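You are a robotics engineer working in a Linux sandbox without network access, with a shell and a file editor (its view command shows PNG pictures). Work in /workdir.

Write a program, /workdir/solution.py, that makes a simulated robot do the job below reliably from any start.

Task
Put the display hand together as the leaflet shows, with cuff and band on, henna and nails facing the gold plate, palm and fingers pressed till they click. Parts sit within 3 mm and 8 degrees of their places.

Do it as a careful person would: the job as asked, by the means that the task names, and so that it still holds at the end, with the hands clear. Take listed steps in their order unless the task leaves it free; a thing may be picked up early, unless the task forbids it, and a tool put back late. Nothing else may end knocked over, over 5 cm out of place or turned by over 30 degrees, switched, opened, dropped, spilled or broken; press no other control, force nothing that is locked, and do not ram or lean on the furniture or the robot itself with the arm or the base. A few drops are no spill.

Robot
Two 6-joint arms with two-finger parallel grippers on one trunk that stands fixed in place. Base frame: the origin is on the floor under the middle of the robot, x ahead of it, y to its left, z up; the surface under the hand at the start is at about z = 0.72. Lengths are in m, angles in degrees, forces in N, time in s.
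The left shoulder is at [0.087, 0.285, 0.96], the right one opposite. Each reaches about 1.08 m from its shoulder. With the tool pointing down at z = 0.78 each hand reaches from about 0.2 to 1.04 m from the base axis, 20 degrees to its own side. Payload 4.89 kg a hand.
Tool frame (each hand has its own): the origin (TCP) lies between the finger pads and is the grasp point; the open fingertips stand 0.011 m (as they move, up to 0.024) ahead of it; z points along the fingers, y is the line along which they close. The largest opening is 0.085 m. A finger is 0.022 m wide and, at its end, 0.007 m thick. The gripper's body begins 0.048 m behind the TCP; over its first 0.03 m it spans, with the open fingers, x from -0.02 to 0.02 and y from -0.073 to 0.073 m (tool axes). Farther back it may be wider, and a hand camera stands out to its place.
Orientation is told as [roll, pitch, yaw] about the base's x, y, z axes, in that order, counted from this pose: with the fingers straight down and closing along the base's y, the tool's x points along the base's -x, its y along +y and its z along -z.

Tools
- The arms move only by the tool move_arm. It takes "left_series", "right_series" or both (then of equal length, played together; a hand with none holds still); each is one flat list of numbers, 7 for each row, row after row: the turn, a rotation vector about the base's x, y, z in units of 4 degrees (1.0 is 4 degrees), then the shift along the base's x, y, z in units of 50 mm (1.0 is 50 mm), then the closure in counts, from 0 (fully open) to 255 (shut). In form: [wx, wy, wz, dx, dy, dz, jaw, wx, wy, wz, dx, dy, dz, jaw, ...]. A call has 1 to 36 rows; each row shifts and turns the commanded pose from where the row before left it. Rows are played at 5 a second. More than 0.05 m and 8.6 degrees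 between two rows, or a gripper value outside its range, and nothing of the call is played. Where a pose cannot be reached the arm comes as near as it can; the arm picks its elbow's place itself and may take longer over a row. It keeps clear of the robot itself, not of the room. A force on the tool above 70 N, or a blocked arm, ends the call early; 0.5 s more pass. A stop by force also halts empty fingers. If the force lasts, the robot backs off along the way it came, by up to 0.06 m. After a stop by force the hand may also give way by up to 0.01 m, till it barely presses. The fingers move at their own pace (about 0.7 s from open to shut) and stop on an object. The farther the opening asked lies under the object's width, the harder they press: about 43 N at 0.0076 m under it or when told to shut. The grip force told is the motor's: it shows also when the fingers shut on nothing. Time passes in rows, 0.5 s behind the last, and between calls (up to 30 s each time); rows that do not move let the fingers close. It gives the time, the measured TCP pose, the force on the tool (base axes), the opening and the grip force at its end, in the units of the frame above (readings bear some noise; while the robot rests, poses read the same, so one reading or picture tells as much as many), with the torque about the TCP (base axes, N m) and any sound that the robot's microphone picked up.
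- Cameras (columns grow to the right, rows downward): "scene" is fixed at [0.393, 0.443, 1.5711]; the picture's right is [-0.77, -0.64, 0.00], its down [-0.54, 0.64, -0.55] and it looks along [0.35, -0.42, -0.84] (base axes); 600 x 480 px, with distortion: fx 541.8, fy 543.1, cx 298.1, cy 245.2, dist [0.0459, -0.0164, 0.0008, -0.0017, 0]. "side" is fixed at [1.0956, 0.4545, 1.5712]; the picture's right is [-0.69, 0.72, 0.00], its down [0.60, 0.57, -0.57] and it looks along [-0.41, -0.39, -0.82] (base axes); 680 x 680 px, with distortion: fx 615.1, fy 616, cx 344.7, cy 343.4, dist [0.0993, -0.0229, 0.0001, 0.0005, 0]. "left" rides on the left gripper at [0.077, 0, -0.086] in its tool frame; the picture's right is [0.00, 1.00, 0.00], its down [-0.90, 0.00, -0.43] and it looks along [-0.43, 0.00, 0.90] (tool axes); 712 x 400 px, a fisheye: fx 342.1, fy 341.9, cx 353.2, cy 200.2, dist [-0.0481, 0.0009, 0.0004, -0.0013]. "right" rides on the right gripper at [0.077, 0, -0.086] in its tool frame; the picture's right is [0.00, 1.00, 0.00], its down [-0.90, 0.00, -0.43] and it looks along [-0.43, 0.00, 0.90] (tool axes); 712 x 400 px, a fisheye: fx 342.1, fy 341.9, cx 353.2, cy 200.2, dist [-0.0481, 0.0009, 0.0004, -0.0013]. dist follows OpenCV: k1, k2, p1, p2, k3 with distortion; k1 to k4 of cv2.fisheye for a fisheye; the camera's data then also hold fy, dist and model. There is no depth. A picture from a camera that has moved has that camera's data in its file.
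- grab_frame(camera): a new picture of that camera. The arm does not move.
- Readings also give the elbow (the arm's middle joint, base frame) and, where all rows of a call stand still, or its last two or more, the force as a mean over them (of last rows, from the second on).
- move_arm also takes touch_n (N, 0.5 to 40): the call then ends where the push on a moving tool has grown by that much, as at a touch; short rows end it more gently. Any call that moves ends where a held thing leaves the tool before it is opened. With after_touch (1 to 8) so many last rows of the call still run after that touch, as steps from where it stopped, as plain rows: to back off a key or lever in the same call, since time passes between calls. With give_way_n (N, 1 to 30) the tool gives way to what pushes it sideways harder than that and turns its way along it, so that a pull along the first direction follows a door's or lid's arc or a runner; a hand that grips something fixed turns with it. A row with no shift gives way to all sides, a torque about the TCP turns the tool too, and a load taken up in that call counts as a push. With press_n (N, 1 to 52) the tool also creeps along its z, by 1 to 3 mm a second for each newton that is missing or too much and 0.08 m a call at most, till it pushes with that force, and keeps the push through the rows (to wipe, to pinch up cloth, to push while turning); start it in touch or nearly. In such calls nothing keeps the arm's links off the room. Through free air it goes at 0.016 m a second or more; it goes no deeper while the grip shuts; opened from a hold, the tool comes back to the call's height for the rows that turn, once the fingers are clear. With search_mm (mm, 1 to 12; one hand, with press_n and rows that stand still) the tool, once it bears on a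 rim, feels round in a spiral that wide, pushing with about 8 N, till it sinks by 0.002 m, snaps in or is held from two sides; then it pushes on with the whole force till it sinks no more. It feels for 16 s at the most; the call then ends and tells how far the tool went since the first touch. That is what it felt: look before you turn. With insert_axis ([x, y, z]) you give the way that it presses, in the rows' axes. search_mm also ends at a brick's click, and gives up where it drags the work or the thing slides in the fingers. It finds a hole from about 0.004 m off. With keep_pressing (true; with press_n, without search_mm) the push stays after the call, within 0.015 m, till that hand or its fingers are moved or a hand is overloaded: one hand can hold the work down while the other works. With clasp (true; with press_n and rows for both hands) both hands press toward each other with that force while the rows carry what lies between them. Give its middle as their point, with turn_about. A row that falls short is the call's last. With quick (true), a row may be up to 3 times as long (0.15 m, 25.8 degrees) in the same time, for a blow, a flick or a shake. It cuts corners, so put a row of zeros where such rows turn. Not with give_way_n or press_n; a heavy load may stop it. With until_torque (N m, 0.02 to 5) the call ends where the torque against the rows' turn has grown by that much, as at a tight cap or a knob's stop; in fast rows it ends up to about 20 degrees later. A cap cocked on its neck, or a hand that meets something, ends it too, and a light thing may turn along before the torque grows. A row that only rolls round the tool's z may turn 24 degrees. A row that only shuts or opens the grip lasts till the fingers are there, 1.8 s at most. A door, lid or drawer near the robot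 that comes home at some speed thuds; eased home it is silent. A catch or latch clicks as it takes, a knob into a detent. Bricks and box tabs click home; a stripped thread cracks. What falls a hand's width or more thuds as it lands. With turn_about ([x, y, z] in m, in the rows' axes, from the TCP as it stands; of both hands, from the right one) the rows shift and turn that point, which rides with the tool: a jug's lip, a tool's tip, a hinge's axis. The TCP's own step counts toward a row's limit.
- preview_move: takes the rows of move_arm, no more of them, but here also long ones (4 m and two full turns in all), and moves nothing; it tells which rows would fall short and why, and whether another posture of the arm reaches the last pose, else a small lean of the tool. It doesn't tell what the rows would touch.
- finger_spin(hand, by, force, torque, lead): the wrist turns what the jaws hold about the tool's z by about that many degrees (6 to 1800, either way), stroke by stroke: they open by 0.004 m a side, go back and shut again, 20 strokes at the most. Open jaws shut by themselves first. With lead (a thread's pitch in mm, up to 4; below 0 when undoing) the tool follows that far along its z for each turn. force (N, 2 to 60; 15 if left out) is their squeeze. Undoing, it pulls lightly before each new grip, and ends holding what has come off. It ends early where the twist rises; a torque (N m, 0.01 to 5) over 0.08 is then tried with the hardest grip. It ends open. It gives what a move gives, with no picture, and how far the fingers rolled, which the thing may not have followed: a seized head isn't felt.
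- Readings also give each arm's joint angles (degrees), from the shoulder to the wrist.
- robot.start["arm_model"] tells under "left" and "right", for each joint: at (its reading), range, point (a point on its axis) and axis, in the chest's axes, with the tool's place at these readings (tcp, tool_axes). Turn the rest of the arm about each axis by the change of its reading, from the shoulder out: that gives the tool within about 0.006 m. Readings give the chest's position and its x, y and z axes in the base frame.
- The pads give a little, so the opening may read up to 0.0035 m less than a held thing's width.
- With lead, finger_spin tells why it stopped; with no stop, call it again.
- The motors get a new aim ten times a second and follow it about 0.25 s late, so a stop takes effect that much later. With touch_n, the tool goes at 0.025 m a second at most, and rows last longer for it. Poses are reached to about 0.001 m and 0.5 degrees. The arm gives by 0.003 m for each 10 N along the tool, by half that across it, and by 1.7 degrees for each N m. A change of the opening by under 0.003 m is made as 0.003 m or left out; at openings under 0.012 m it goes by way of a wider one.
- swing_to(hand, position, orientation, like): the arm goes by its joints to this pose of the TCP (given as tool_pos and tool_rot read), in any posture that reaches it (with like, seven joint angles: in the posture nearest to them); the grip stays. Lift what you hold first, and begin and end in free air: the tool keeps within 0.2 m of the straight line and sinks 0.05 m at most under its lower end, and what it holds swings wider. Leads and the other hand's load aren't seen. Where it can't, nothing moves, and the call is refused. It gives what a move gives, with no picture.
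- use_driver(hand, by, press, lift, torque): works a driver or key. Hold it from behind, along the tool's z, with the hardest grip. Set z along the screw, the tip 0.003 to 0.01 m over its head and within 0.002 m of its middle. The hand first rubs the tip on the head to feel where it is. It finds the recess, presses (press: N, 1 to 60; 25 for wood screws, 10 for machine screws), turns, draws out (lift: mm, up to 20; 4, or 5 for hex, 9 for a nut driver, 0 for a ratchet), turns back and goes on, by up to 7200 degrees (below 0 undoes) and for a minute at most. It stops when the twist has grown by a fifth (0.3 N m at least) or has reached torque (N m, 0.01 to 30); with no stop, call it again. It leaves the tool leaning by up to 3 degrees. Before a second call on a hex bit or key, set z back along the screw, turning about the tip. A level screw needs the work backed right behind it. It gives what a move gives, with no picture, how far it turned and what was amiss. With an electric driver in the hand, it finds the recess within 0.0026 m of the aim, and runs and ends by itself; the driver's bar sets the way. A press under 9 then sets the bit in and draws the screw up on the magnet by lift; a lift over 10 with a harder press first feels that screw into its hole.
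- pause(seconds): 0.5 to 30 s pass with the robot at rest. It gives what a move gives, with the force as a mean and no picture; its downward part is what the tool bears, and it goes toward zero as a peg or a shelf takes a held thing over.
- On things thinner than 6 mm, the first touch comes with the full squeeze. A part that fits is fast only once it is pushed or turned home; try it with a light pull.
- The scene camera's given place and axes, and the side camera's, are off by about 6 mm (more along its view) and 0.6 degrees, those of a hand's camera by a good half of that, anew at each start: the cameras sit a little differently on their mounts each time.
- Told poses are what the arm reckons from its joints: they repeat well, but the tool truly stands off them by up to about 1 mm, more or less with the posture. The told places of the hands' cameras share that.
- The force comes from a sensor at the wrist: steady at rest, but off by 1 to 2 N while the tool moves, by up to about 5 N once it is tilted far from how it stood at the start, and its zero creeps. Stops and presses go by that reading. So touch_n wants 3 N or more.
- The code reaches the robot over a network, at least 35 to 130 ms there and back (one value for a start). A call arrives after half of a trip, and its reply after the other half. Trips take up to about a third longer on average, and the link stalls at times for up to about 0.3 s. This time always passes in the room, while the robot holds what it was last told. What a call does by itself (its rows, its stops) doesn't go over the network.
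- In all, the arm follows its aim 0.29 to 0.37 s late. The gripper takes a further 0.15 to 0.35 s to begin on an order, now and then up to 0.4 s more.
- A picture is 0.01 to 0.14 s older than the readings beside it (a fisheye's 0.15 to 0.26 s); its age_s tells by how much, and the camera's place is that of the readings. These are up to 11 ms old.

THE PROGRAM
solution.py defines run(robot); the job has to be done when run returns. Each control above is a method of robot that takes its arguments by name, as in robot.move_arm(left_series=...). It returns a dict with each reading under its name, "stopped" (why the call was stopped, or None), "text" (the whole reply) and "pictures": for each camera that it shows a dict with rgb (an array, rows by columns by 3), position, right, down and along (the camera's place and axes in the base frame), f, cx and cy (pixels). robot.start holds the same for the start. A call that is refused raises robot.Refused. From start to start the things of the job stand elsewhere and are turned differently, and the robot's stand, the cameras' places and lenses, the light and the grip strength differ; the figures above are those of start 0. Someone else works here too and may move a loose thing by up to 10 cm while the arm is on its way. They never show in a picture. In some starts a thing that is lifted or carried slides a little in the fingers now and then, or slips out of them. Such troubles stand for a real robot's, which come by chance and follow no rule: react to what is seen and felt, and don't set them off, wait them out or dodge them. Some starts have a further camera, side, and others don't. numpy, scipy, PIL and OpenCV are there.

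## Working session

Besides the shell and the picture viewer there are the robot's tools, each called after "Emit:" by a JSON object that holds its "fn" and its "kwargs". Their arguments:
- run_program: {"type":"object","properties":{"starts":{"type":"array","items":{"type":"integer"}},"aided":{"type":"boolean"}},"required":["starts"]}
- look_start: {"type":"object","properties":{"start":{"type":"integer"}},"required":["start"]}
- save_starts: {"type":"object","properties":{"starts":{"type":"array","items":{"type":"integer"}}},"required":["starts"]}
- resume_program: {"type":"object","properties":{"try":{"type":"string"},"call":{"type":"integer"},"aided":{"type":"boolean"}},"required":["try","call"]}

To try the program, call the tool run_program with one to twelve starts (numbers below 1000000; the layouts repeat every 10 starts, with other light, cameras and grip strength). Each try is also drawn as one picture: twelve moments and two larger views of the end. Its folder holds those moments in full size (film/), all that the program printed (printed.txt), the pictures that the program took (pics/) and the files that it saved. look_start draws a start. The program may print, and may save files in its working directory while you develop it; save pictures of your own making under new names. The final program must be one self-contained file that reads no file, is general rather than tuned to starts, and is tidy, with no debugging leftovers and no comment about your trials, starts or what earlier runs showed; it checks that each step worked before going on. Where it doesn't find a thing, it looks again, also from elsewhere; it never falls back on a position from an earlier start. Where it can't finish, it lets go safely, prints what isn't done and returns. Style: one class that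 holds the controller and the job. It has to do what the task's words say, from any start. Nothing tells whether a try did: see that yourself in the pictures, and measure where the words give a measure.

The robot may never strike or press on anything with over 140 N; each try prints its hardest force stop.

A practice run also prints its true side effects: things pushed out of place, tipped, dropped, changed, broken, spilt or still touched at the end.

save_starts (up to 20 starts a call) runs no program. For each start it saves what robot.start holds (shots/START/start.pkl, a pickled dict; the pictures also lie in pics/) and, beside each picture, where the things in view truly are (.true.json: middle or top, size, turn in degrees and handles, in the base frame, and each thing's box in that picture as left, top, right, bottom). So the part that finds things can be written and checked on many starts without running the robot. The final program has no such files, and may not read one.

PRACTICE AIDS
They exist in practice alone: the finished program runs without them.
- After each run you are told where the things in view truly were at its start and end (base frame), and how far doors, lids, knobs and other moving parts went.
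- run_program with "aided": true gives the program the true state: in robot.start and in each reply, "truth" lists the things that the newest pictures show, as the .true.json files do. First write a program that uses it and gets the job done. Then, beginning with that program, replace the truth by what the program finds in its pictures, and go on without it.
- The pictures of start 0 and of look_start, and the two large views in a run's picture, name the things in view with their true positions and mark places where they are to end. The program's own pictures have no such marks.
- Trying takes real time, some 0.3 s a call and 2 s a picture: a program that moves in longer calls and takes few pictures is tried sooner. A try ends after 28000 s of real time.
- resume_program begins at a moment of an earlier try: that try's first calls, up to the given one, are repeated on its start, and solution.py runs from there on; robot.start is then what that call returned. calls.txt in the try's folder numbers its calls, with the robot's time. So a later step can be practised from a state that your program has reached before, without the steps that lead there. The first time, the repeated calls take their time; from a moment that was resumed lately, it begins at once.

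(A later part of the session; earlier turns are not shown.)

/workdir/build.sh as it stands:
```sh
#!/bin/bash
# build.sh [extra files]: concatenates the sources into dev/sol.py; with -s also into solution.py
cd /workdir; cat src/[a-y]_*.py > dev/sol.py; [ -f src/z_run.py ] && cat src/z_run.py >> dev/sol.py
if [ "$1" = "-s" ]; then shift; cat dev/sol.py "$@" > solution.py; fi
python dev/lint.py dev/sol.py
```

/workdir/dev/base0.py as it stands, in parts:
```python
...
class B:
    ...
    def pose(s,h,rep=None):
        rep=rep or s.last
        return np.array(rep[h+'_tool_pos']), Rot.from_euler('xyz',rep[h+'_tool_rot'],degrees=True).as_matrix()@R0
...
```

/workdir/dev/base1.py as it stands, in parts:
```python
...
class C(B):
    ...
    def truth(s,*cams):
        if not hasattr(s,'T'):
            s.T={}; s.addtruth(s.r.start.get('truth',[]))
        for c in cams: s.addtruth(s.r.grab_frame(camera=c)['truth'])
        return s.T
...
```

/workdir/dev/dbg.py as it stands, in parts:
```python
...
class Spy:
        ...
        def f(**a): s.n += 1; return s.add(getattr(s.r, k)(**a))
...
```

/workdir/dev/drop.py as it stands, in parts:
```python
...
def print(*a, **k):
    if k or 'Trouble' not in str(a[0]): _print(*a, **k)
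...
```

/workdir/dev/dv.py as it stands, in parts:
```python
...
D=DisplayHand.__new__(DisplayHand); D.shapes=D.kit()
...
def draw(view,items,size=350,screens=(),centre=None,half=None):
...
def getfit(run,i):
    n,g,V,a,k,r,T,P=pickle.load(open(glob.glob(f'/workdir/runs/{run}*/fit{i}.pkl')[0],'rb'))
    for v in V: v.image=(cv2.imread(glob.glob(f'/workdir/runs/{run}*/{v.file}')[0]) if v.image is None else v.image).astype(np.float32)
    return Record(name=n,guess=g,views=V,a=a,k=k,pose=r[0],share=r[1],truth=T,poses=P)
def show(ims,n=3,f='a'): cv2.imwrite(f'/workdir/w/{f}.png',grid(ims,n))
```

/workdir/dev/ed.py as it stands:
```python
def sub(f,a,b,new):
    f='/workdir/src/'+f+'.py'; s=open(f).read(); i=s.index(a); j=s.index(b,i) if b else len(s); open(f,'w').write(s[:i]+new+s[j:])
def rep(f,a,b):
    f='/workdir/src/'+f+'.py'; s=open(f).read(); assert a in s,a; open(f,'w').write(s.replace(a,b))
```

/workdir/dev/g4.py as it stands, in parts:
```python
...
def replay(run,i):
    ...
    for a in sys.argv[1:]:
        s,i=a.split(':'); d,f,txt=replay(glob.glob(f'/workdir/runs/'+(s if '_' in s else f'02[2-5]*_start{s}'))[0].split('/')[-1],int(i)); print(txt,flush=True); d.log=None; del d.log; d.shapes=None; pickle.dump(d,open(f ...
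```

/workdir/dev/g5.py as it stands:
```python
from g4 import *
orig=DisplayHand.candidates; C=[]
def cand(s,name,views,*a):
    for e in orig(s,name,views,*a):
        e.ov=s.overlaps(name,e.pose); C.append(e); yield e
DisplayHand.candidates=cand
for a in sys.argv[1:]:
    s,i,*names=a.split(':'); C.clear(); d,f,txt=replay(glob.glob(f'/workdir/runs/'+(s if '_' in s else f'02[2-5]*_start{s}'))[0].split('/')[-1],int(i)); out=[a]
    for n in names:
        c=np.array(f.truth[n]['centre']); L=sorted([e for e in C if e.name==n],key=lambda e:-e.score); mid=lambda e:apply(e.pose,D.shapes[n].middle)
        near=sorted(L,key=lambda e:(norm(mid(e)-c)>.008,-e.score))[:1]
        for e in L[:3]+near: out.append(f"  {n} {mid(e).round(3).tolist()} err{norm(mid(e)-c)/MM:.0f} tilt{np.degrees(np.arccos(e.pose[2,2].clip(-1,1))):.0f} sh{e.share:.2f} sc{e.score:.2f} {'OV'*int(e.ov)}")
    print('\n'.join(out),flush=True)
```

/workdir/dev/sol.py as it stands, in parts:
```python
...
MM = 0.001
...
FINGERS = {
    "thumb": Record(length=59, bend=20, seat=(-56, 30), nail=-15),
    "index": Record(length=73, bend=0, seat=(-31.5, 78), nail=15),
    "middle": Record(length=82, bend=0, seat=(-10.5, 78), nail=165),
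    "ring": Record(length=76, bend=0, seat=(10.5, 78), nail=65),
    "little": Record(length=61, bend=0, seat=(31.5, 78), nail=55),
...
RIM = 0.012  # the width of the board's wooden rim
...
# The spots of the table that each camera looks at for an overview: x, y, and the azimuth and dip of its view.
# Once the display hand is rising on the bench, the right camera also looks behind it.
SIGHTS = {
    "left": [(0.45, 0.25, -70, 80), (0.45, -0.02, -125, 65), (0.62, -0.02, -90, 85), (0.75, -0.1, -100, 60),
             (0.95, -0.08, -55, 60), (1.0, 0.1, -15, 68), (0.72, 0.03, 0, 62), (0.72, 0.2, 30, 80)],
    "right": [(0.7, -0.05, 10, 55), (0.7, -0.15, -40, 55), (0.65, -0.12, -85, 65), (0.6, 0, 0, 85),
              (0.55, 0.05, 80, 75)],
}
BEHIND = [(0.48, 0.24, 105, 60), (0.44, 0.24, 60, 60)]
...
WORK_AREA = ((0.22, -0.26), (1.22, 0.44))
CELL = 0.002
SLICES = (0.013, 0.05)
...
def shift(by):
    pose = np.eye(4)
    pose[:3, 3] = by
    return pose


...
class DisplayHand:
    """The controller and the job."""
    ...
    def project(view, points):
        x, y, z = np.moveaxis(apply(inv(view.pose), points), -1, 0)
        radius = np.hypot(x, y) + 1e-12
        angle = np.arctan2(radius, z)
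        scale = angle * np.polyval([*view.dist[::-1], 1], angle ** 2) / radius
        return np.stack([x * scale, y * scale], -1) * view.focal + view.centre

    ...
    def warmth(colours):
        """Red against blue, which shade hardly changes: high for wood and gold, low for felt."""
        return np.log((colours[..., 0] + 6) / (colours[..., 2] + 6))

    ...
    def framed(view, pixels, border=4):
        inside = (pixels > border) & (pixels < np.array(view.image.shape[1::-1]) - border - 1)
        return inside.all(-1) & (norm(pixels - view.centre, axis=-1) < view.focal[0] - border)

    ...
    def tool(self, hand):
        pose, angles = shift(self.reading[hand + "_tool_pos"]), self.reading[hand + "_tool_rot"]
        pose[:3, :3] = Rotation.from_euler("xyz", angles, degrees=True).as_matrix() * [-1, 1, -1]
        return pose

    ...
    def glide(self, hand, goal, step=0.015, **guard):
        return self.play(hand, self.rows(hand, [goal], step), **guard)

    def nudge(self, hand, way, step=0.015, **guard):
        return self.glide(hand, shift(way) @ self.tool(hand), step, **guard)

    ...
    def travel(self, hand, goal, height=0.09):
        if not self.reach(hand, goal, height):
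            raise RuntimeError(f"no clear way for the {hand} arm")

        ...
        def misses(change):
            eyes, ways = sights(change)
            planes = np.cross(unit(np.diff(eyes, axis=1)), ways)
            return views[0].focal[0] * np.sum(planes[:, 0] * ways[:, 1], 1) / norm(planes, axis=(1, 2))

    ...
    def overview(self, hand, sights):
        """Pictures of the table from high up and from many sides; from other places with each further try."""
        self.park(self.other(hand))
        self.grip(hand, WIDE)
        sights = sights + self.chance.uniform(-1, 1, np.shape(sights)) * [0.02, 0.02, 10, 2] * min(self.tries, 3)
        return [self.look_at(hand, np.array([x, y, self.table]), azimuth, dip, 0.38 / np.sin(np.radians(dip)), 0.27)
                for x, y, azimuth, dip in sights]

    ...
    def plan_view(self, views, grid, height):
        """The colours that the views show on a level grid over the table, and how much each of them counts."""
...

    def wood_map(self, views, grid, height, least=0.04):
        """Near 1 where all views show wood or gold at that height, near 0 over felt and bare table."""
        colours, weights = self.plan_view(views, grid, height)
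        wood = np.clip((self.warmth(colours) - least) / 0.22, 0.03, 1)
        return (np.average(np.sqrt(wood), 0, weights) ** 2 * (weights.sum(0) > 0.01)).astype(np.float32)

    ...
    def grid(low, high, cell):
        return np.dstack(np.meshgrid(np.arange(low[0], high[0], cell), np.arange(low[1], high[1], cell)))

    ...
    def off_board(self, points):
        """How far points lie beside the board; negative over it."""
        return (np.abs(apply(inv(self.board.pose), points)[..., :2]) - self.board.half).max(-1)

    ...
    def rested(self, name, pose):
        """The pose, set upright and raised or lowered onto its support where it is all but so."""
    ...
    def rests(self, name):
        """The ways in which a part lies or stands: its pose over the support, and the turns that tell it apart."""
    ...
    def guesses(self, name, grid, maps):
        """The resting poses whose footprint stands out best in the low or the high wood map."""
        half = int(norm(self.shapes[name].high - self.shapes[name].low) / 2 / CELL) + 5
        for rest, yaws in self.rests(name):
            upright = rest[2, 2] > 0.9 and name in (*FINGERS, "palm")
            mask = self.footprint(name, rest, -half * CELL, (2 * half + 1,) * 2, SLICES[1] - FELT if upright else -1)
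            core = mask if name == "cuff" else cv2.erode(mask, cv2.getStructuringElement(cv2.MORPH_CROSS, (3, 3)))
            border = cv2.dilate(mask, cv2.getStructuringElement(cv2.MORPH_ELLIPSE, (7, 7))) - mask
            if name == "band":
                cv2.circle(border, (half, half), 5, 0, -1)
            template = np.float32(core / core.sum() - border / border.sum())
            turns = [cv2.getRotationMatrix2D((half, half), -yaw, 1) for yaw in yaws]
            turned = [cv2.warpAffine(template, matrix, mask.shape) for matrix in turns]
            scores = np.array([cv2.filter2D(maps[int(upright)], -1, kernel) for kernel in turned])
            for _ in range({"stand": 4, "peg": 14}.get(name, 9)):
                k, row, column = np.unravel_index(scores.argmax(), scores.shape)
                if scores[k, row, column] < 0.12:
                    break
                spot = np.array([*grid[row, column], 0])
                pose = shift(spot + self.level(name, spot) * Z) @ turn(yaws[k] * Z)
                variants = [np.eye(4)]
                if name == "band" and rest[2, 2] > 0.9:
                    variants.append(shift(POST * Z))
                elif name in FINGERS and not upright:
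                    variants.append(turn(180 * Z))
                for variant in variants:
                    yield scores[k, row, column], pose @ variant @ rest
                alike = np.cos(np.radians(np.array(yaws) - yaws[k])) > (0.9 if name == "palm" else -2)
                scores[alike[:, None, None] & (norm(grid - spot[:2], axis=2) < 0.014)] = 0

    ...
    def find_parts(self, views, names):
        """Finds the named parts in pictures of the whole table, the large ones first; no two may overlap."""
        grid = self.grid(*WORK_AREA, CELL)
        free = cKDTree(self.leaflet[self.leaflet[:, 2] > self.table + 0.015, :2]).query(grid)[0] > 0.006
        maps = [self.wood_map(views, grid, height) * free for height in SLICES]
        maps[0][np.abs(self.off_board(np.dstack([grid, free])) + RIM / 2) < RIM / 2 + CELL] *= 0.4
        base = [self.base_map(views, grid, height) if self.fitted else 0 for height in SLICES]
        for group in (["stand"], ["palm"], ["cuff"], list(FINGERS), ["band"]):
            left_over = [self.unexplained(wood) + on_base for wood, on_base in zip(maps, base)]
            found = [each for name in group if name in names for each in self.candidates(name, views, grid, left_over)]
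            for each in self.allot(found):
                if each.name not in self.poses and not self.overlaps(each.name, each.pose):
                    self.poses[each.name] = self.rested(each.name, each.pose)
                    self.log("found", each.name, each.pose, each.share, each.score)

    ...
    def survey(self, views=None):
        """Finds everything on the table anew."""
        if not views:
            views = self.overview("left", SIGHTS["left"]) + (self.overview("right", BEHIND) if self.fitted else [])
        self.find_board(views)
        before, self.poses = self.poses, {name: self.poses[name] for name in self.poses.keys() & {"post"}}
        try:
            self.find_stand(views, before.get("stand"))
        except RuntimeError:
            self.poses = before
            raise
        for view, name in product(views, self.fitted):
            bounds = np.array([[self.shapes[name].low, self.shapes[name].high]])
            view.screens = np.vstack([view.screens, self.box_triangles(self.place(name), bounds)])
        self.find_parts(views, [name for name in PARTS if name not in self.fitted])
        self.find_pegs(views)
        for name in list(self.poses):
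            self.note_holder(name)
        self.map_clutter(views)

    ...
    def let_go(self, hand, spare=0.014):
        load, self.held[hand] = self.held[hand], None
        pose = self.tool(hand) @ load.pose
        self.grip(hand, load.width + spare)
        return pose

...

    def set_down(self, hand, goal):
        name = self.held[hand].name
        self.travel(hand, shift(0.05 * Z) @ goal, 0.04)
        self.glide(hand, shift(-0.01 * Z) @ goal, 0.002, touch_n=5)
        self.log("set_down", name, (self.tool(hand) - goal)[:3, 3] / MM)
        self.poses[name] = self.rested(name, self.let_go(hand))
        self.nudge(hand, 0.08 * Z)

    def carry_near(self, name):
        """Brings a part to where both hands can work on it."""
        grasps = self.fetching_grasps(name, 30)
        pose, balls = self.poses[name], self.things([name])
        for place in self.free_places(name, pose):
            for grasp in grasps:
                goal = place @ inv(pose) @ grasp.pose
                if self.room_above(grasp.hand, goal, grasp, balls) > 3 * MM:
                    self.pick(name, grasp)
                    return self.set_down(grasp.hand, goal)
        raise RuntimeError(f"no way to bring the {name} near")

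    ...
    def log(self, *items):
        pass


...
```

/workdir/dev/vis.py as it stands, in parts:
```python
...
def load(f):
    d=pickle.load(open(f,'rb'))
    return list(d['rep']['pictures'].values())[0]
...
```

Emit:
{"fn": "run_program", "kwargs": {"starts": [63,64,65,66,67,68,69,70,71,72], "aided": true}}

```text
start 63: the program ran to its end; ended at 2553 s after 1434 calls; force stops 0; side effects: none; picture: runs/029_start63/film.png
truly, at the start (base frame, m): wrist stand middle [0.755, 0.131, 0.766], turned -115.0 degrees; jewelled cuff middle [0.911, 0.118, 0.735], turned -2.0 degrees; wedding band middle [1.04, 0.09, 0.741], turned 180.0 degrees; wooden palm middle [0.972, -0.024, 0.739], turned 116.0 degrees; wooden thumb middle [0.803, -0.035, 0.736], turned 177.0 degrees; wooden index finger middle [0.487, 0.074, 0.735], turned 40.0 degrees; wooden middle finger middle [0.61, 0.09, 0.768], turned 100.0 degrees; wooden ring finger middle [0.632, -0.015, 0.735], turned 0.0 degrees; wooden little finger middle [0.549, -0.115, 0.734], turned 152.0 degrees; display hand leaflet middle [0.79, -0.232, 0.853], turned 180.0 degrees; teal pile middle [0.321, -0.088, 0.77], turned 0.0 degrees; folded baby t-shirt middle [0.323, -0.081, 0.75], turned 1.0 degrees; folded baby t-shirt middle [0.321, -0.085, 0.73], turned -1.0 degrees
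truly, at the end (base frame, m): wrist stand middle [0.459, 0.27, 0.759], turned -180.0 degrees; jewelled cuff middle [0.459, 0.27, 0.748], turned -138.0 degrees; wedding band middle [0.449, 0.269, 0.884], turned 4.0 degrees; wooden palm middle [0.471, 0.27, 0.831], turned -180.0 degrees; wooden thumb middle [0.52, 0.27, 0.845], turned -180.0 degrees; wooden index finger middle [0.49, 0.27, 0.901], turned -179.0 degrees; wooden middle finger middle [0.469, 0.27, 0.905], turned -180.0 degrees; wooden ring finger middle [0.449, 0.27, 0.902], turned 180.0 degrees; wooden little finger middle [0.428, 0.27, 0.895], turned 178.0 degrees

start 64: the program ran to its end; ended at 2711 s after 1577 calls; force stops 0; side effects: none; picture: runs/029_start64/film.png
truly, at the start (base frame, m): wrist stand middle [0.76, 0.106, 0.766], turned -47.0 degrees; jewelled cuff middle [0.917, 0.095, 0.735], turned -110.0 degrees; wedding band middle [1.04, 0.09, 0.741], turned -180.0 degrees; wooden palm middle [0.944, 0.0, 0.739], turned 30.0 degrees; wooden thumb middle [0.728, -0.096, 0.735], turned 90.0 degrees; wooden index finger middle [0.562, 0.171, 0.733], turned 157.0 degrees; wooden middle finger middle [0.61, 0.09, 0.768], turned 100.0 degrees; wooden ring finger middle [0.792, -0.021, 0.735], turned 89.0 degrees; wooden little finger middle [0.457, 0.01, 0.735], turned -5.0 degrees; display hand leaflet middle [0.79, -0.24, 0.853], turned -180.0 degrees; teal pile middle [0.321, -0.088, 0.77], turned 0.0 degrees; folded baby t-shirt middle [0.323, -0.081, 0.75], turned 1.0 degrees; folded baby t-shirt middle [0.321, -0.085, 0.73], turned -1.0 degrees
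truly, at the end (base frame, m): wrist stand middle [0.461, 0.271, 0.759], turned 179.0 degrees; jewelled cuff middle [0.461, 0.271, 0.748], turned 42.0 degrees; wedding band middle [0.451, 0.271, 0.884], turned -32.0 degrees; wooden palm middle [0.474, 0.271, 0.831], turned 180.0 degrees; wooden thumb middle [0.522, 0.271, 0.845], turned -180.0 degrees; wooden index finger middle [0.505, 0.241, 0.776], turned 161.0 degrees; wooden middle finger middle [0.472, 0.271, 0.905], turned 179.0 degrees; wooden ring finger middle [0.451, 0.271, 0.902], turned -180.0 degrees; wooden little finger middle [0.43, 0.271, 0.895], turned -180.0 degrees
FAILED index

start 65: the program ran to its end; ended at 3221 s after 1748 calls; force stops 0; side effects: none; picture: runs/029_start65/film.png
truly, at the start (base frame, m): wrist stand middle [0.707, 0.143, 0.766], turned -97.0 degrees; jewelled cuff middle [0.908, 0.064, 0.735], turned 7.0 degrees; wedding band middle [1.04, 0.09, 0.741], turned 180.0 degrees; wooden palm middle [1.073, -0.097, 0.739], turned -163.0 degrees; wooden thumb middle [0.457, -0.067, 0.735], turned -45.0 degrees; wooden index finger middle [0.559, 0.174, 0.732], turned 81.0 degrees; wooden middle finger middle [0.61, 0.09, 0.768], turned 100.0 degrees; wooden ring finger middle [0.634, -0.084, 0.735], turned 101.0 degrees; wooden little finger middle [0.643, -0.047, 0.735], turned 93.0 degrees; display hand leaflet middle [0.755, -0.242, 0.853], turned 180.0 degrees; teal pile middle [0.321, -0.088, 0.77], turned 0.0 degrees; blue felt board middle [0.79, 0.02, 0.731], turned 180.0 degrees; folded baby t-shirt middle [0.323, -0.081, 0.75], turned 1.0 degrees; folded baby t-shirt middle [0.321, -0.085, 0.73], turned -1.0 degrees
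truly, at the end (base frame, m): wrist stand middle [0.458, 0.271, 0.759], turned -180.0 degrees; jewelled cuff middle [0.458, 0.272, 0.748], turned 168.0 degrees; wedding band middle [0.448, 0.271, 0.884], turned 11.0 degrees; wooden palm middle [0.471, 0.271, 0.831], turned -180.0 degrees; wooden thumb middle [0.519, 0.271, 0.845], turned -180.0 degrees; wooden index finger middle [0.489, 0.271, 0.901], turned 178.0 degrees; wooden middle finger middle [0.567, 0.054, 0.735], turned 12.0 degrees; wooden ring finger middle [0.448, 0.271, 0.902], turned -178.0 degrees; wooden little finger middle [0.427, 0.271, 0.895], turned 179.0 degrees
FAILED middle

start 66: the program ran to its end; ended at 3117 s after 1623 calls; force stops 0; side effects: none; picture: runs/029_start66/film.png
truly, at the start (base frame, m): wrist stand middle [0.755, 0.1, 0.766], turned 15.0 degrees; jewelled cuff middle [0.931, 0.168, 0.734], turned -30.0 degrees; wedding band middle [1.04, 0.09, 0.741], turned 180.0 degrees; wooden palm middle [1.05, -0.079, 0.739], turned 2.0 degrees; wooden thumb middle [0.525, -0.014, 0.735], turned -30.0 degrees; wooden index finger middle [0.501, 0.148, 0.735], turned 163.0 degrees; wooden middle finger middle [0.61, 0.09, 0.768], turned 100.0 degrees; wooden ring finger middle [0.794, -0.072, 0.735], turned 41.0 degrees; wooden little finger middle [0.672, -0.031, 0.735], turned 61.0 degrees; display hand leaflet middle [0.78, -0.234, 0.853], turned 179.0 degrees
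truly, at the end (base frame, m): wrist stand middle [0.459, 0.27, 0.759], turned 180.0 degrees; jewelled cuff middle [0.46, 0.271, 0.748], turned 118.0 degrees; wedding band middle [0.449, 0.27, 0.884], turned -47.0 degrees; wooden palm middle [0.472, 0.27, 0.831], turned 180.0 degrees; wooden thumb middle [0.52, 0.269, 0.845], turned 176.0 degrees; wooden index finger middle [0.49, 0.27, 0.901], turned 178.0 degrees; wooden middle finger middle [0.47, 0.27, 0.905], turned 180.0 degrees; wooden ring finger middle [0.449, 0.27, 0.902], turned 180.0 degrees; wooden little finger middle [0.428, 0.27, 0.895], turned 178.0 degrees

start 67: the program ran to its end; ended at 2725 s after 1535 calls; force stops 0; side effects: none; picture: runs/029_start67/film.png
truly, at the start (base frame, m): wrist stand middle [0.911, 0.088, 0.766], turned -82.0 degrees; jewelled cuff middle [0.717, 0.183, 0.732], turned -13.0 degrees; wedding band middle [1.04, 0.09, 0.741], turned 180.0 degrees; wooden palm middle [0.91, -0.052, 0.739], turned -108.0 degrees; wooden thumb middle [0.47, -0.037, 0.735], turned -57.0 degrees; wooden index finger middle [0.536, 0.062, 0.735], turned 45.0 degrees; wooden middle finger middle [0.61, 0.09, 0.768], turned 100.0 degrees; wooden ring finger middle [0.789, -0.005, 0.735], turned 3.0 degrees; wooden little finger middle [0.729, -0.062, 0.735], turned 23.0 degrees; display hand leaflet middle [0.781, -0.242, 0.853], turned 180.0 degrees; blue felt board middle [0.79, 0.02, 0.731], turned 180.0 degrees
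truly, at the end (base frame, m): wrist stand middle [0.461, 0.268, 0.759], turned -177.0 degrees; jewelled cuff middle [0.461, 0.268, 0.748], turned 124.0 degrees; wedding band middle [0.451, 0.268, 0.884], turned -20.0 degrees; wooden palm middle [0.474, 0.268, 0.831], turned -178.0 degrees; wooden thumb middle [0.522, 0.27, 0.845], turned -177.0 degrees; wooden index finger middle [0.492, 0.269, 0.901], turned -178.0 degrees; wooden middle finger middle [0.472, 0.268, 0.905], turned -177.0 degrees; wooden ring finger middle [0.451, 0.267, 0.902], turned -177.0 degrees; wooden little finger middle [0.43, 0.266, 0.895], turned -177.0 degrees

start 68: the program ran to its end; ended at 3249 s after 1670 calls; force stops 0; side effects: none; picture: runs/029_start68/film.png
truly, at the start (base frame, m): wrist stand middle [0.751, 0.154, 0.766], turned -58.0 degrees; jewelled cuff middle [0.926, 0.137, 0.735], turned 143.0 degrees; wedding band middle [1.04, 0.09, 0.741], turned 180.0 degrees; wooden palm middle [0.89, -0.003, 0.739], turned 74.0 degrees; wooden thumb middle [0.737, -0.097, 0.735], turned 79.0 degrees; wooden index finger middle [0.449, 0.154, 0.734], turned 105.0 degrees; wooden middle finger middle [0.61, 0.09, 0.768], turned 100.0 degrees; wooden ring finger middle [0.602, 0.038, 0.735], turned 71.0 degrees; wooden little finger middle [0.487, -0.093, 0.735], turned 118.0 degrees; display hand leaflet middle [0.79, -0.232, 0.853], turned 180.0 degrees; blue felt board middle [0.79, 0.02, 0.731], turned 180.0 degrees
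truly, at the end (base frame, m): wrist stand middle [0.46, 0.27, 0.759], turned 180.0 degrees; jewelled cuff middle [0.461, 0.271, 0.748], turned -119.0 degrees; wedding band middle [0.7, 0.09, 0.731], turned 0.0 degrees; wooden palm middle [0.473, 0.27, 0.831], turned -180.0 degrees; wooden thumb middle [0.521, 0.27, 0.845], turned 180.0 degrees; wooden index finger middle [0.431, 0.12, 0.728], turned -7.0 degrees; wooden middle finger middle [0.471, 0.27, 0.905], turned -178.0 degrees; wooden ring finger middle [0.45, 0.27, 0.902], turned 179.0 degrees; wooden little finger middle [0.429, 0.27, 0.895], turned -180.0 degrees
FAILED index
FAILED band

start 69: the program ran to its end; ended at 2918 s after 1548 calls; force stops 0; side effects: none; picture: runs/029_start69/film.png
truly, at the start (base frame, m): wrist stand middle [0.878, 0.073, 0.766], turned -144.0 degrees; jewelled cuff middle [0.747, 0.171, 0.734], turned 162.0 degrees; wedding band middle [1.04, 0.09, 0.741], turned 180.0 degrees; wooden palm middle [1.025, -0.083, 0.739], turned 9.0 degrees; wooden thumb middle [0.478, -0.059, 0.736], turned -94.0 degrees; wooden index finger middle [0.561, 0.129, 0.735], turned 70.0 degrees; wooden middle finger middle [0.61, 0.09, 0.768], turned 100.0 degrees; wooden ring finger middle [0.69, 0.037, 0.735], turned 109.0 degrees; wooden little finger middle [0.76, -0.024, 0.735], turned 28.0 degrees; teal pile middle [0.321, -0.088, 0.77], turned 0.0 degrees; display hand leaflet middle [0.799, -0.243, 0.853], turned -180.0 degrees; folded baby t-shirt middle [0.323, -0.081, 0.75], turned 1.0 degrees; folded baby t-shirt middle [0.321, -0.085, 0.73], turned -1.0 degrees
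truly, at the end (base frame, m): wrist stand middle [0.46, 0.269, 0.759], turned 180.0 degrees; jewelled cuff middle [0.46, 0.27, 0.748], turned -178.0 degrees; wedding band middle [0.45, 0.268, 0.884], turned -25.0 degrees; wooden palm middle [0.473, 0.269, 0.831], turned 180.0 degrees; wooden thumb middle [0.521, 0.269, 0.845], turned -178.0 degrees; wooden index finger middle [0.514, 0.223, 0.776], turned 160.0 degrees; wooden middle finger middle [0.47, 0.269, 0.905], turned -180.0 degrees; wooden ring finger middle [0.45, 0.269, 0.902], turned 179.0 degrees; wooden little finger middle [0.429, 0.269, 0.895], turned -179.0 degrees
FAILED index

start 70: the program ran to its end; ended at 3119 s after 1807 calls; force stops 0; side effects: none; picture: runs/029_start70/film.png
truly, at the start (base frame, m): wrist stand middle [0.783, 0.119, 0.766], turned -176.0 degrees; jewelled cuff middle [0.918, 0.098, 0.735], turned -157.0 degrees; wedding band middle [1.041, 0.09, 0.741], turned 179.0 degrees; wooden palm middle [0.848, -0.078, 0.739], turned -10.0 degrees; wooden thumb middle [0.557, -0.072, 0.736], turned 34.0 degrees; wooden index finger middle [0.485, 0.195, 0.728], turned 99.0 degrees; wooden middle finger middle [0.612, 0.096, 0.768], turned 99.0 degrees; wooden ring finger middle [0.715, 0.0, 0.735], turned 73.0 degrees; wooden little finger middle [0.687, -0.045, 0.735], turned 22.0 degrees; display hand leaflet middle [0.808, -0.237, 0.853], turned -179.0 degrees
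truly, at the end (base frame, m): wrist stand middle [0.459, 0.289, 0.759], turned 180.0 degrees; jewelled cuff middle [0.459, 0.291, 0.748], turned 91.0 degrees; wedding band middle [0.448, 0.289, 0.884], turned -142.0 degrees; wooden palm middle [0.472, 0.289, 0.831], turned 180.0 degrees; wooden thumb middle [0.52, 0.289, 0.845], turned -179.0 degrees; wooden index finger middle [0.49, 0.289, 0.901], turned -179.0 degrees; wooden middle finger middle [0.469, 0.289, 0.905], turned -180.0 degrees; wooden ring finger middle [0.449, 0.289, 0.902], turned -179.0 degrees; wooden little finger middle [0.428, 0.289, 0.895], turned -179.0 degrees

start 71: the program ran to its end; ended at 3380 s after 1853 calls; force stops 0; side effects: none; picture: runs/029_start71/film.png
truly, at the start (base frame, m): wrist stand middle [0.8, 0.127, 0.766], turned -9.0 degrees; jewelled cuff middle [0.968, 0.113, 0.735], turned 107.0 degrees; wedding band middle [1.04, 0.09, 0.741], turned 180.0 degrees; wooden palm middle [0.813, -0.06, 0.739], turned -164.0 degrees; wooden thumb middle [0.685, -0.075, 0.736], turned -85.0 degrees; wooden index finger middle [0.494, 0.102, 0.735], turned 28.0 degrees; wooden middle finger middle [0.61, 0.09, 0.768], turned 100.0 degrees; wooden ring finger middle [0.463, -0.068, 0.735], turned 20.0 degrees; wooden little finger middle [0.53, -0.054, 0.735], turned 22.0 degrees; display hand leaflet middle [0.79, -0.232, 0.853], turned 180.0 degrees; teal pile middle [0.321, -0.088, 0.77], turned 0.0 degrees; folded baby t-shirt middle [0.323, -0.081, 0.75], turned 1.0 degrees; folded baby t-shirt middle [0.321, -0.085, 0.73], turned -1.0 degrees
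truly, at the end (base frame, m): wrist stand middle [0.461, 0.269, 0.759], turned -180.0 degrees; jewelled cuff middle [0.462, 0.27, 0.748], turned -165.0 degrees; wedding band middle [0.492, 0.144, 0.748], turned -48.0 degrees; wooden palm middle [0.474, 0.269, 0.831], turned 180.0 degrees; wooden thumb middle [0.522, 0.269, 0.845], turned 180.0 degrees; wooden index finger middle [0.492, 0.269, 0.901], turned 178.0 degrees; wooden middle finger middle [0.472, 0.269, 0.905], turned 180.0 degrees; wooden ring finger middle [0.51, 0.129, 0.735], turned -123.0 degrees; wooden little finger middle [0.43, 0.269, 0.895], turned -180.0 degrees
FAILED ring
FAILED band

start 72: the program ran to its end; ended at 3198 s after 1841 calls; force stops 0; side effects: none; picture: runs/029_start72/film.png
truly, at the start (base frame, m): wrist stand middle [0.727, 0.155, 0.766], turned 111.0 degrees; jewelled cuff middle [1.003, 0.182, 0.733], turned 25.0 degrees; wedding band middle [1.04, 0.09, 0.741], turned 180.0 degrees; wooden palm middle [0.817, -0.083, 0.739], turned 16.0 degrees; wooden thumb middle [0.568, -0.088, 0.735], turned 131.0 degrees; wooden index finger middle [0.552, 0.157, 0.734], turned 27.0 degrees; wooden middle finger middle [0.61, 0.09, 0.768], turned 100.0 degrees; wooden ring finger middle [0.573, 0.04, 0.735], turned 125.0 degrees; wooden little finger middle [0.489, -0.061, 0.735], turned 92.0 degrees; display hand leaflet middle [0.79, -0.232, 0.853], turned 180.0 degrees; blue felt board middle [0.79, 0.02, 0.731], turned 180.0 degrees; teal pile middle [0.321, -0.088, 0.77], turned 0.0 degrees; folded baby t-shirt middle [0.323, -0.081, 0.75], turned 1.0 degrees; folded baby t-shirt middle [0.321, -0.085, 0.73], turned -1.0 degrees
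truly, at the end (base frame, m): wrist stand middle [0.461, 0.27, 0.759], turned -180.0 degrees; jewelled cuff middle [0.462, 0.27, 0.748], turned 179.0 degrees; wedding band middle [0.45, 0.269, 0.884], turned -22.0 degrees; wooden palm middle [0.474, 0.27, 0.831], turned -180.0 degrees; wooden thumb middle [0.522, 0.27, 0.845], turned 179.0 degrees; wooden index finger middle [0.492, 0.27, 0.901], turned 180.0 degrees; wooden middle finger middle [0.472, 0.27, 0.905], turned 180.0 degrees; wooden ring finger middle [0.451, 0.27, 0.902], turned -179.0 degrees; wooden little finger middle [0.43, 0.269, 0.895], turned 180.0 degrees
```

```bash
cd /workdir; cat > dev/sd.py <<'EOF'
"""Digest of a drop test: only drops, troubles and misses."""
import sys,glob,re
for d in sorted(glob.glob(f'/workdir/runs/{sys.argv[1]}*')):
    out=[]; last=''
    for l in open(d+'/log.txt'):
        w=re.sub(r'[\[\],]',' ',l).split(); k=w[2]
        if k=='DROP': out.append(f'D-{w[3][:3]}')
        elif k=='TROUBLE' and last!='DROP': out.append(f"<{w[0]} {w[1]} {' '.join(x for x in w[3:] if x!='the')[:40]}>")
        elif k=='MISSED': out.append(f"[{w[1]} miss {w[3][:3]} {w[4][0]} {' '.join(w[5:])}]")
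        elif k=='drag': out.append('drag')
        last=k
    print(d[-2:],' '.join(out))
EOF
python dev/sd.py 029
```

```text
63 D-cuf drag [f32 miss pal T 0.972 -0.024 0.739 90] D-pal [f38 miss pal T 0.972 -0.024 0.739 90] D-thu [f65 miss thu F 0.52 0.272 0.846 0] D-ind D-mid [f120 miss mid F 0.469 0.27 0.906 0] D-rin D-ban [f189 miss ban F 0.449 0.269 0.884 3]
64 drag D-thu D-ind [f91 miss ind F 0.505 0.241 0.776 0] <708 f95 index is not to be seen> [f96 miss ind F 0.505 0.241 0.776 0] <768 f100 index is not to be seen> [f101 miss ind F 0.505 0.241 0.776 0] <828 f105 index is not to be seen> D-mid [f109 miss ind F 0.505 0.241 0.776 0] D-rin [f140 miss ind F 0.505 0.241 0.776 0] D-lit [f178 miss ind F 0.505 0.241 0.776 0] D-ban [f210 miss ind F 0.505 0.241 0.776 0] [f210 miss ban T 0.451 0.271 0.884 0]
65 <180 f18 cuff slipped out of right hand> drag drag drag D-ind D-mid <970 f108 left hand has no proper hold of middle> <1047 f116 left hand has no proper hold of middle> <1123 f124 left hand has no proper hold of middle> D-rin <1253 f137 ring slipped out of left hand> D-lit D-ban [f197 miss ban F 0.448 0.271 0.884 0]
66 D-cuf drag drag drag D-pal D-ind [f94 miss ind F 0.49 0.27 0.902 0] D-mid [f114 miss mid F 0.47 0.27 0.906 0] D-rin D-lit D-ban [f198 miss ban T 0.449 0.27 0.884 1]
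67 <91 f6 stand is not where it was> <128 f7 stand is not to be seen> D-cuf [f19 miss cuf T 0.462 0.267 0.748 0] [f19 miss ind F 0.536 0.062 0.735 92] drag D-pal D-thu D-ind D-rin [f152 miss rin F 0.451 0.267 0.903 0] D-lit
68 D-ind D-cuf D-pal D-thu <734 f94 something is in way over index> <810 f102 something is in way over index> <885 f110 something is in way over index> [f111 miss ban T 0.7 0.09 0.731 0] <960 f118 something is in way over index> D-mid [f122 miss mid F 0.471 0.27 0.906 0] [f122 miss ban T 0.7 0.09 0.731 0] D-rin [f142 miss ban T 0.7 0.09 0.731 0] D-lit [f167 miss ban T 0.7 0.09 0.731 0] <1477 f193 band is not where it was> [f194 miss ban F 0.7 0.09 0.731 0] <1535 f198 band is not to be seen> [f199 miss ban T 0.7 0.09 0.731 0] <1603 f204 band is not where it was> [f205 miss ban F 0.7 0.09 0.731 0] <1661 f209 band is not to be seen>
69 D-cuf drag drag D-pal D-thu [f66 miss thu F 0.52 0.266 0.846 0] D-ind [f88 miss ind F 0.514 0.223 0.776 0] <825 f92 index is not to be seen> [f93 miss ind F 0.514 0.223 0.776 0] <886 f97 index is not to be seen> [f98 miss ind F 0.514 0.223 0.776 0] <948 f102 index is not to be seen> D-mid [f106 miss ind F 0.514 0.223 0.776 0] [f106 miss mid F 0.47 0.269 0.906 0] D-rin [f128 miss ind F 0.514 0.223 0.776 0] D-lit [f159 miss ind F 0.514 0.223 0.776 0] [f159 miss lit F 0.429 0.269 0.896 0] D-ban [f179 miss ind F 0.514 0.223 0.776 0] [f179 miss ban F 0.45 0.268 0.884 0]
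70 <172 f18 cuff is not where it was> D-cuf D-pal D-thu D-ind D-mid [f137 miss mid F 0.469 0.289 0.906 0] D-rin D-lit D-ban [f228 miss ban F 0.531 0.143 0.731 180] <1687 f232 band is not to be seen>
71 D-ban D-cuf D-pal D-thu drag D-ind [f101 miss ind F 0.492 0.269 0.902 0] D-mid D-rin <1229 f157 something is in way over ring> <1304 f165 something is in way over ring> [f166 miss ban F 0.635 0.031 0.731 0] <1378 f173 something is in way over ring> D-lit <1664 f219 band is not to be seen on its seat> [f220 miss ban F 0.492 0.144 0.748 6] <1724 f224 band is not to be seen> [f225 miss ban F 0.492 0.144 0.748 6] <1784 f229 band is not to be seen> [f230 miss ban F 0.492 0.144 0.748 6] <1844 f234 band is not to be seen>
72 D-cuf D-pal D-thu <691 f93 index slipped out of left hand> <769 f101 index slipped out of left hand> D-ind D-mid <1167 f151 middle slipped out of right hand> <1361 f180 ring slipped out of right hand> D-lit
```

```bash
cd /workdir/dev; sed -i 's/02\[2-5\]\*_start/02[2-59]*_start/' g4.py g5.py; export OMP_NUM_THREADS=1 OPENBLAS_NUM_THREADS=1; echo 68:111:band 68:194:band 68:199:band 70:228:band 71:166:band 67:19:index 67:7:stand 64:91:index | tr ' ' '\n' | xargs -P2 -n2 python g5.py 2>&1 | tail -50
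```

```text
68:199:band
  band [0.7, 0.09, 0.731] err0 tilt1 sh0.71 sc0.99 OV
  band [0.7, 0.09, 0.738] err7 tilt1 sh0.68 sc0.96 OV
  band [1.037, 0.09, 0.737] err337 tilt100 sh0.53 sc0.69 
  band [0.7, 0.09, 0.731] err0 tilt1 sh0.71 sc0.99 OV
70:228:band
  band [1.04, 0.093, 0.736] err512 tilt95 sh0.46 sc0.64 OV
  band [0.411, 0.336, 0.724] err228 tilt0 sh0.31 sc0.53 OV
  band [0.41, 0.328, 0.742] err221 tilt1 sh0.28 sc0.49 
  band [0.532, 0.143, 0.731] err1 tilt4 sh0.00 sc0.12 
68:111:band
  band [0.699, 0.091, 0.74] err9 tilt1 sh0.70 sc0.97 
  band [0.7, 0.09, 0.733] err2 tilt1 sh0.68 sc0.96 
  band [1.038, 0.089, 0.736] err338 tilt97 sh0.53 sc0.68 OV
  band [0.7, 0.09, 0.733] err2 tilt1 sh0.68 sc0.96 
71:166:band
  band [1.038, 0.092, 0.737] err408 tilt93 sh0.38 sc0.58 OV
  band [0.413, 0.277, 0.755] err332 tilt1 sh0.26 sc0.39 
  band [0.413, 0.229, 0.742] err298 tilt1 sh0.24 sc0.38 
  band [1.038, 0.092, 0.737] err408 tilt93 sh0.38 sc0.58 OV
68:194:band
  band [0.7, 0.089, 0.732] err1 tilt1 sh0.73 sc1.02 OV
  band [0.7, 0.089, 0.733] err2 tilt1 sh0.72 sc1.01 OV
  band [1.037, 0.089, 0.737] err337 tilt87 sh0.25 sc0.49 
  band [0.7, 0.089, 0.732] err1 tilt1 sh0.73 sc1.02 OV
Traceback (most recent call last):
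  File "/workdir/dev/g5.py", line 8, in <module>
    s,i,*names=a.split(':'); C.clear(); d,f,txt=replay(glob.glob(f'/workdir/runs/'+(s if '_' in s else f'02[2-59]*_start{s}'))[0].split('/')[-1],int(i)); out=[a]
                                                ~~~~~~^^^^^^^^^^^^^^^^^^^^^^^^^^^^^^^^^^^^^^^^^^^^^^^^^^^^^^^^^^^^^^^^^^^^^^^^^^^^^^^^^^^^^^^^^^^^^^^^^^
  File "/workdir/dev/g4.py", line 8, in replay
    d.found=[]; d.log=lambda *a: d.found.append(a); t=time.time(); d.survey(f.views); out=[]
                                                                   ~~~~~~~~^^^^^^^^^
  File "/workdir/dev/sol.py", line 977, in survey
    self.find_stand(views, before.get("stand"))
    ~~~~~~~~~~~~~~~^^^^^^^^^^^^^^^^^^^^^^^^^^^^
  File "/workdir/dev/sol.py", line 967, in find_stand
    if self.place("stand")[:3, 0] @ before[:3, 0] < 0:
       ~~~~~~~~~~^^^^^^^^^
  File "/workdir/dev/sol.py", line 1090, in place
    raise RuntimeError(f"the {name} is not to be seen")
RuntimeError: the stand is not to be seen
67:19:index
  index [0.789, -0.005, 0.737] err262 tilt93 sh0.84 sc1.28 
  index [0.73, -0.061, 0.736] err230 tilt90 sh0.62 sc1.01 
  index [0.789, -0.004, 0.737] err261 tilt86 sh0.51 sc0.95 
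  index [0.789, -0.005, 0.737] err262 tilt93 sh0.84 sc1.28 
```

```bash
cd /workdir/dev; cat > h5.py <<'EOF'
from g4 import *
ims=[]
for a in sys.argv[1:]:
    s,i,n=a.split(':'); run=f'029_start{s}'; f=getfit(run,int(i)); d=DisplayHand.__new__(DisplayHand); vars(d).update(pickle.load(open(sorted(glob.glob(f'/workdir/runs/{run}/state6?.pkl'))[0],'rb'))); d.shapes=D.shapes
    g=d.grid(*WORK_AREA,CELL); c,w=d.plan_view(f.views,g,SLICES[0]); m=d.wood_map(f.views,g,SLICES[0]); t=f.truth[n]['centre']; p=tuple(((np.array(t[:2])-WORK_AREA[0])/CELL).astype(int).tolist()); print(a,t,f.truth[n]['tilt'],w[:,p[1],p[0]].round(2),d.warmth(c[:,p[1],p[0]+5]).round(2))
    A=cv2.cvtColor((m*255).astype(np.uint8),8); B=cv2.applyColorMap(((w>.01).sum(0)*36).clip(0,255).astype(np.uint8),2)
    for I in (A,B): cv2.circle(I,p,14,(0,0,255),1); ims.append(I[::-1])
show(ims,2)
EOF
python h5.py 71:166:band 67:19:index 67:7:stand
```

```text
71:166:band [0.635, 0.031, 0.731] 0 [0.65 0.91 0.95 0.   0.   0.   0.98 0.   0.   0.  ] [ 0.26  0.36  0.11 -0.16 -0.14  0.31 -0.01  0.19  0.   -0.11]
67:19:index [0.536, 0.062, 0.735] 92 [0.74 1.   0.88 0.   0.   0.   0.97 0.74] [ 0.42  0.54  0.44 -0.03  0.    0.    0.42  0.5 ]
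67:7:stand [0.461, 0.267, 0.759] 0 [1. 0. 0. 0. 0. 0. 0. 0.] [ 0.27  0.54  0.37 -0.01  0.    0.   -0.04  0.04]
```

View /workdir/w/a.png

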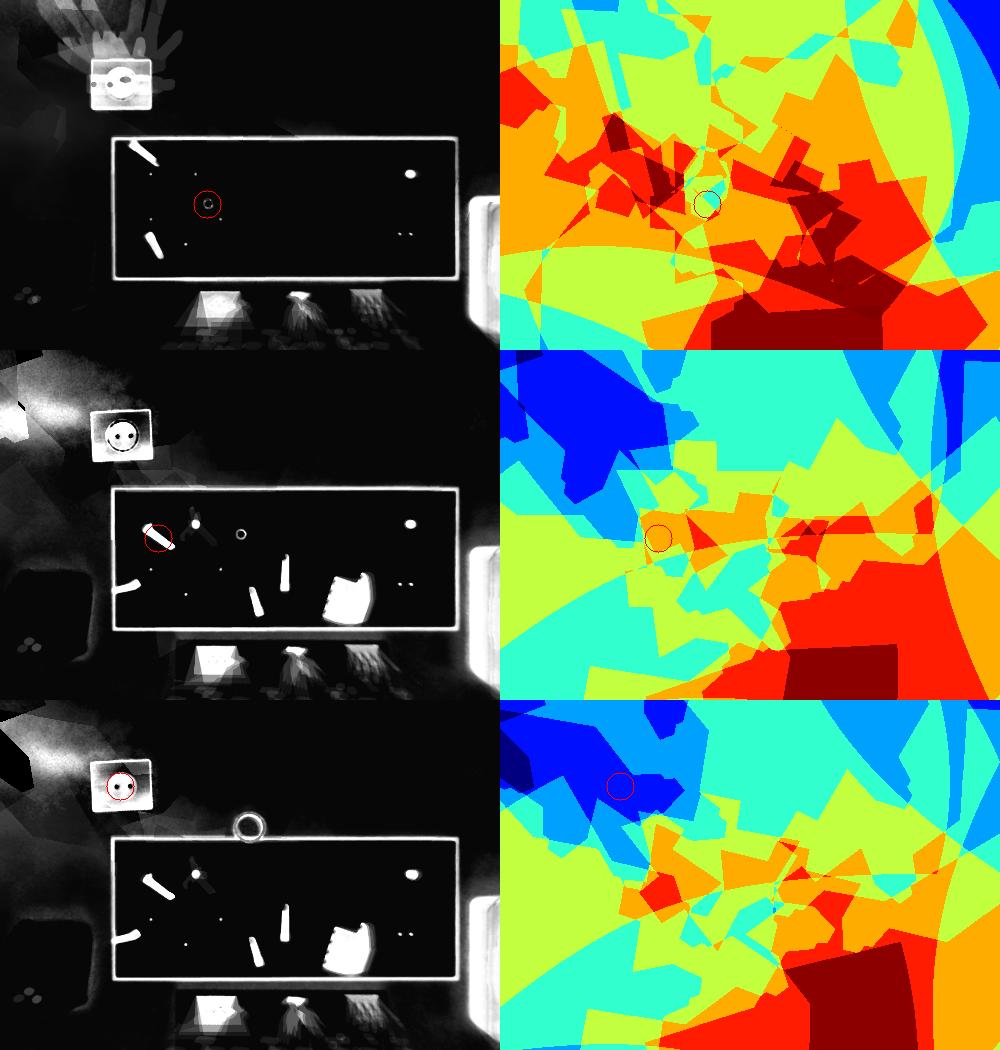

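```bash
cd /workdir/dev; sed -n '13,34p' ../runs/029_start67/log.txt | grep -v "found [^s]" | cut -c1-130; cat > h6.py <<'EOF'
from dv import *
ims=[]
for i in (6,7):
    f=getfit('029_start67',i); print(f.name,f.share,len(f.views)); ims+=[draw(f.views[0],[(D.shapes['stand'],f.pose)],400)]
show(ims,2)
EOF
python h6.py
```

```text
64 f2 STEP lay_out 133.2 176
69 f3 confirm stand err[ 0.4 -0.6 -0.2] yaw -82.4/-82 tilt 0.6/0 0.7186
73 f5 confirm stand err[ 0.5 -0.5  0. ] yaw -82.3/-82 tilt 0.6/0 0.6421
79 f5 hold stand 0.0464 [0.6 1.2 2. ]
84 f5 set_down stand [ 0.64 -0.8  29.92]
91 f6 confirm stand err[ 2.1  5.2 30. ] yaw -176.4/-177 tilt 2.0/0 0.2284
91 f6 TROUBLE the stand is not where it was
128 f7 stand stand err[ 3.6 -1.7 29.2] yaw -177.6/-177 tilt 0.0/0 0.2944
128 f7 TROUBLE the stand is not to be seen
165 f8 stand stand err[-3.2 -0.5 29.2] yaw -177.5/-177 tilt 0.0/0 0.3188
165 f8 found stand err[ 0.8  0.8 -0. ] yaw 2.6/-177 tilt 0.3/0 0.7565 1.034
170 f9 confirm stand err[ 0.3  0.5 -0.6] yaw -177.3/-177 tilt 0.3/0 0.6719
176 f10 confirm band err[ 0.1 -0.7 -0.3] yaw -0.0/180 tilt 0.6/0 0.7331
180 f12 confirm band err[ 0.1 -0.5  0. ] yaw 0.0/180 tilt 0.5/0 0.6704
stand 0.2178365863897192 1
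stand 0.2944187265099706 8
```

View /workdir/w/a.png

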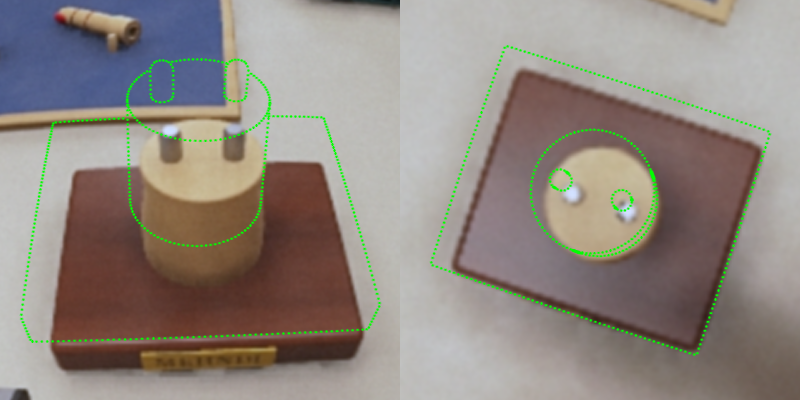

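```bash
cd /workdir/dev; python - <<'EOF'
from ed import *
sub('i_handle','    def set_down(','    def carry_near(','''    def set_down(self, hand, goal):
        """Lowers the load till it rests. A jolt on the way feels like a touch, so an early stop is tried again."""
        load = self.held[hand]
        self.travel(hand, shift(0.05 * Z) @ goal, 0.04)
        for _ in range(3):
            if (self.tool(hand) - goal)[2, 3] > 0.004:
                self.glide(hand, shift(-0.01 * Z) @ goal, 0.002, touch_n=5)
        self.log("set_down", load.name, (self.tool(hand) - goal)[:3, 3] / MM)
        self.let_go(hand)
        self.poses[load.name] = self.rested(load.name, goal @ load.pose)
        self.nudge(hand, 0.08 * Z)

''')
rep('h_find','''            views = self.overview("left", SIGHTS["left"]) + (self.overview("right", BEHIND) if self.fitted else [])''','''            views = self.overview("left", SIGHTS["left"]) + self.overview("right", BEHIND)''')
rep('a_head','# Once the display hand is rising on the bench, the right camera also looks behind it.','# In later surveys the right camera looks behind what stands on the bench.')
rep('h_find','(["stand"], ["palm"], ["cuff"], list(FINGERS), ["band"])','(["stand"], ["palm"], ["cuff", *FINGERS], ["band"])')
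rep('h_find','''                if name == "band" and rest[2, 2] > 0.9:
''','''                at_post = norm((self.poses.get("post", pose) - pose)[:2, 3]) < 0.02
                if name == "band" and rest[2, 2] > 0.9 and at_post:
''')
rep('h_find','''        maps = [self.wood_map(views, grid, height) * free for height in SLICES]
        maps[0][np.abs(self.off_board(np.dstack([grid, free])) + RIM / 2) < RIM / 2 + CELL] *= 0.4
''','''        off_rim = self.off_board(np.dstack([grid, free])) + RIM / 2
        maps = [self.wood_map(views, grid, SLICES[0], np.where(off_rim < -RIM, -0.2, 0.04)) * free,
                self.wood_map(views, grid, SLICES[1], 0.04) * free]
        maps[0][np.abs(off_rim) < RIM / 2 + CELL] *= 0.4
''')
rep('h_find','def wood_map(self, views, grid, height, least=0.04):','def wood_map(self, views, grid, height, least):')
rep('h_find','"""Near 1 where all views show wood or gold at that height, near 0 over felt and bare table."""','"""Near 1 where all views show wood or gold at that height, near 0 where they show no more than least warmth."""')
EOF
cd ..; ./build.sh; cd dev; cat > h7.py <<'EOF'
from g4 import *
orig=DisplayHand.guesses; M={}
def gs(s,name,grid,maps): M[name]=maps; return orig(s,name,grid,maps)
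DisplayHand.guesses=gs; ims=[]
for a in sys.argv[1:]:
    s,i,n=a.split(':'); d,f,txt=replay(f'029_start{s}',int(i)); print(txt); t=np.array(f.truth[n]['centre']); p=((t[:2]-WORK_AREA[0])/CELL).astype(int)
    for m in M[n]: ims.append(cv2.resize(cv2.cvtColor((m.clip(0,1)[p[1]-40:p[1]+40,p[0]-40:p[0]+40][::-1]*255).astype(np.uint8),8),(200,200),interpolation=0))
    V=sorted([v for v in f.views if D.framed(v,D.project(v,t),15)],key=lambda v:norm(v.pose[:3,3]-t))[:4]
    ims+=[draw(v,[(D.shapes[n],shift(t-D.shapes[n].middle))],200,centre=t,half=60) for v in V]
show(ims,6)
EOF
python h7.py 64:91:index 69:88:index 70:228:band
```

```text
64 f91 12s index err 999 tilt -1/0 at [0.505, 0.241, 0.776] share []
69 f88 12s index err 999 tilt -1/0 at [0.514, 0.223, 0.776] share []
70 f228 4s band err 999 tilt -1/180 at [0.531, 0.143, 0.731] share []
```

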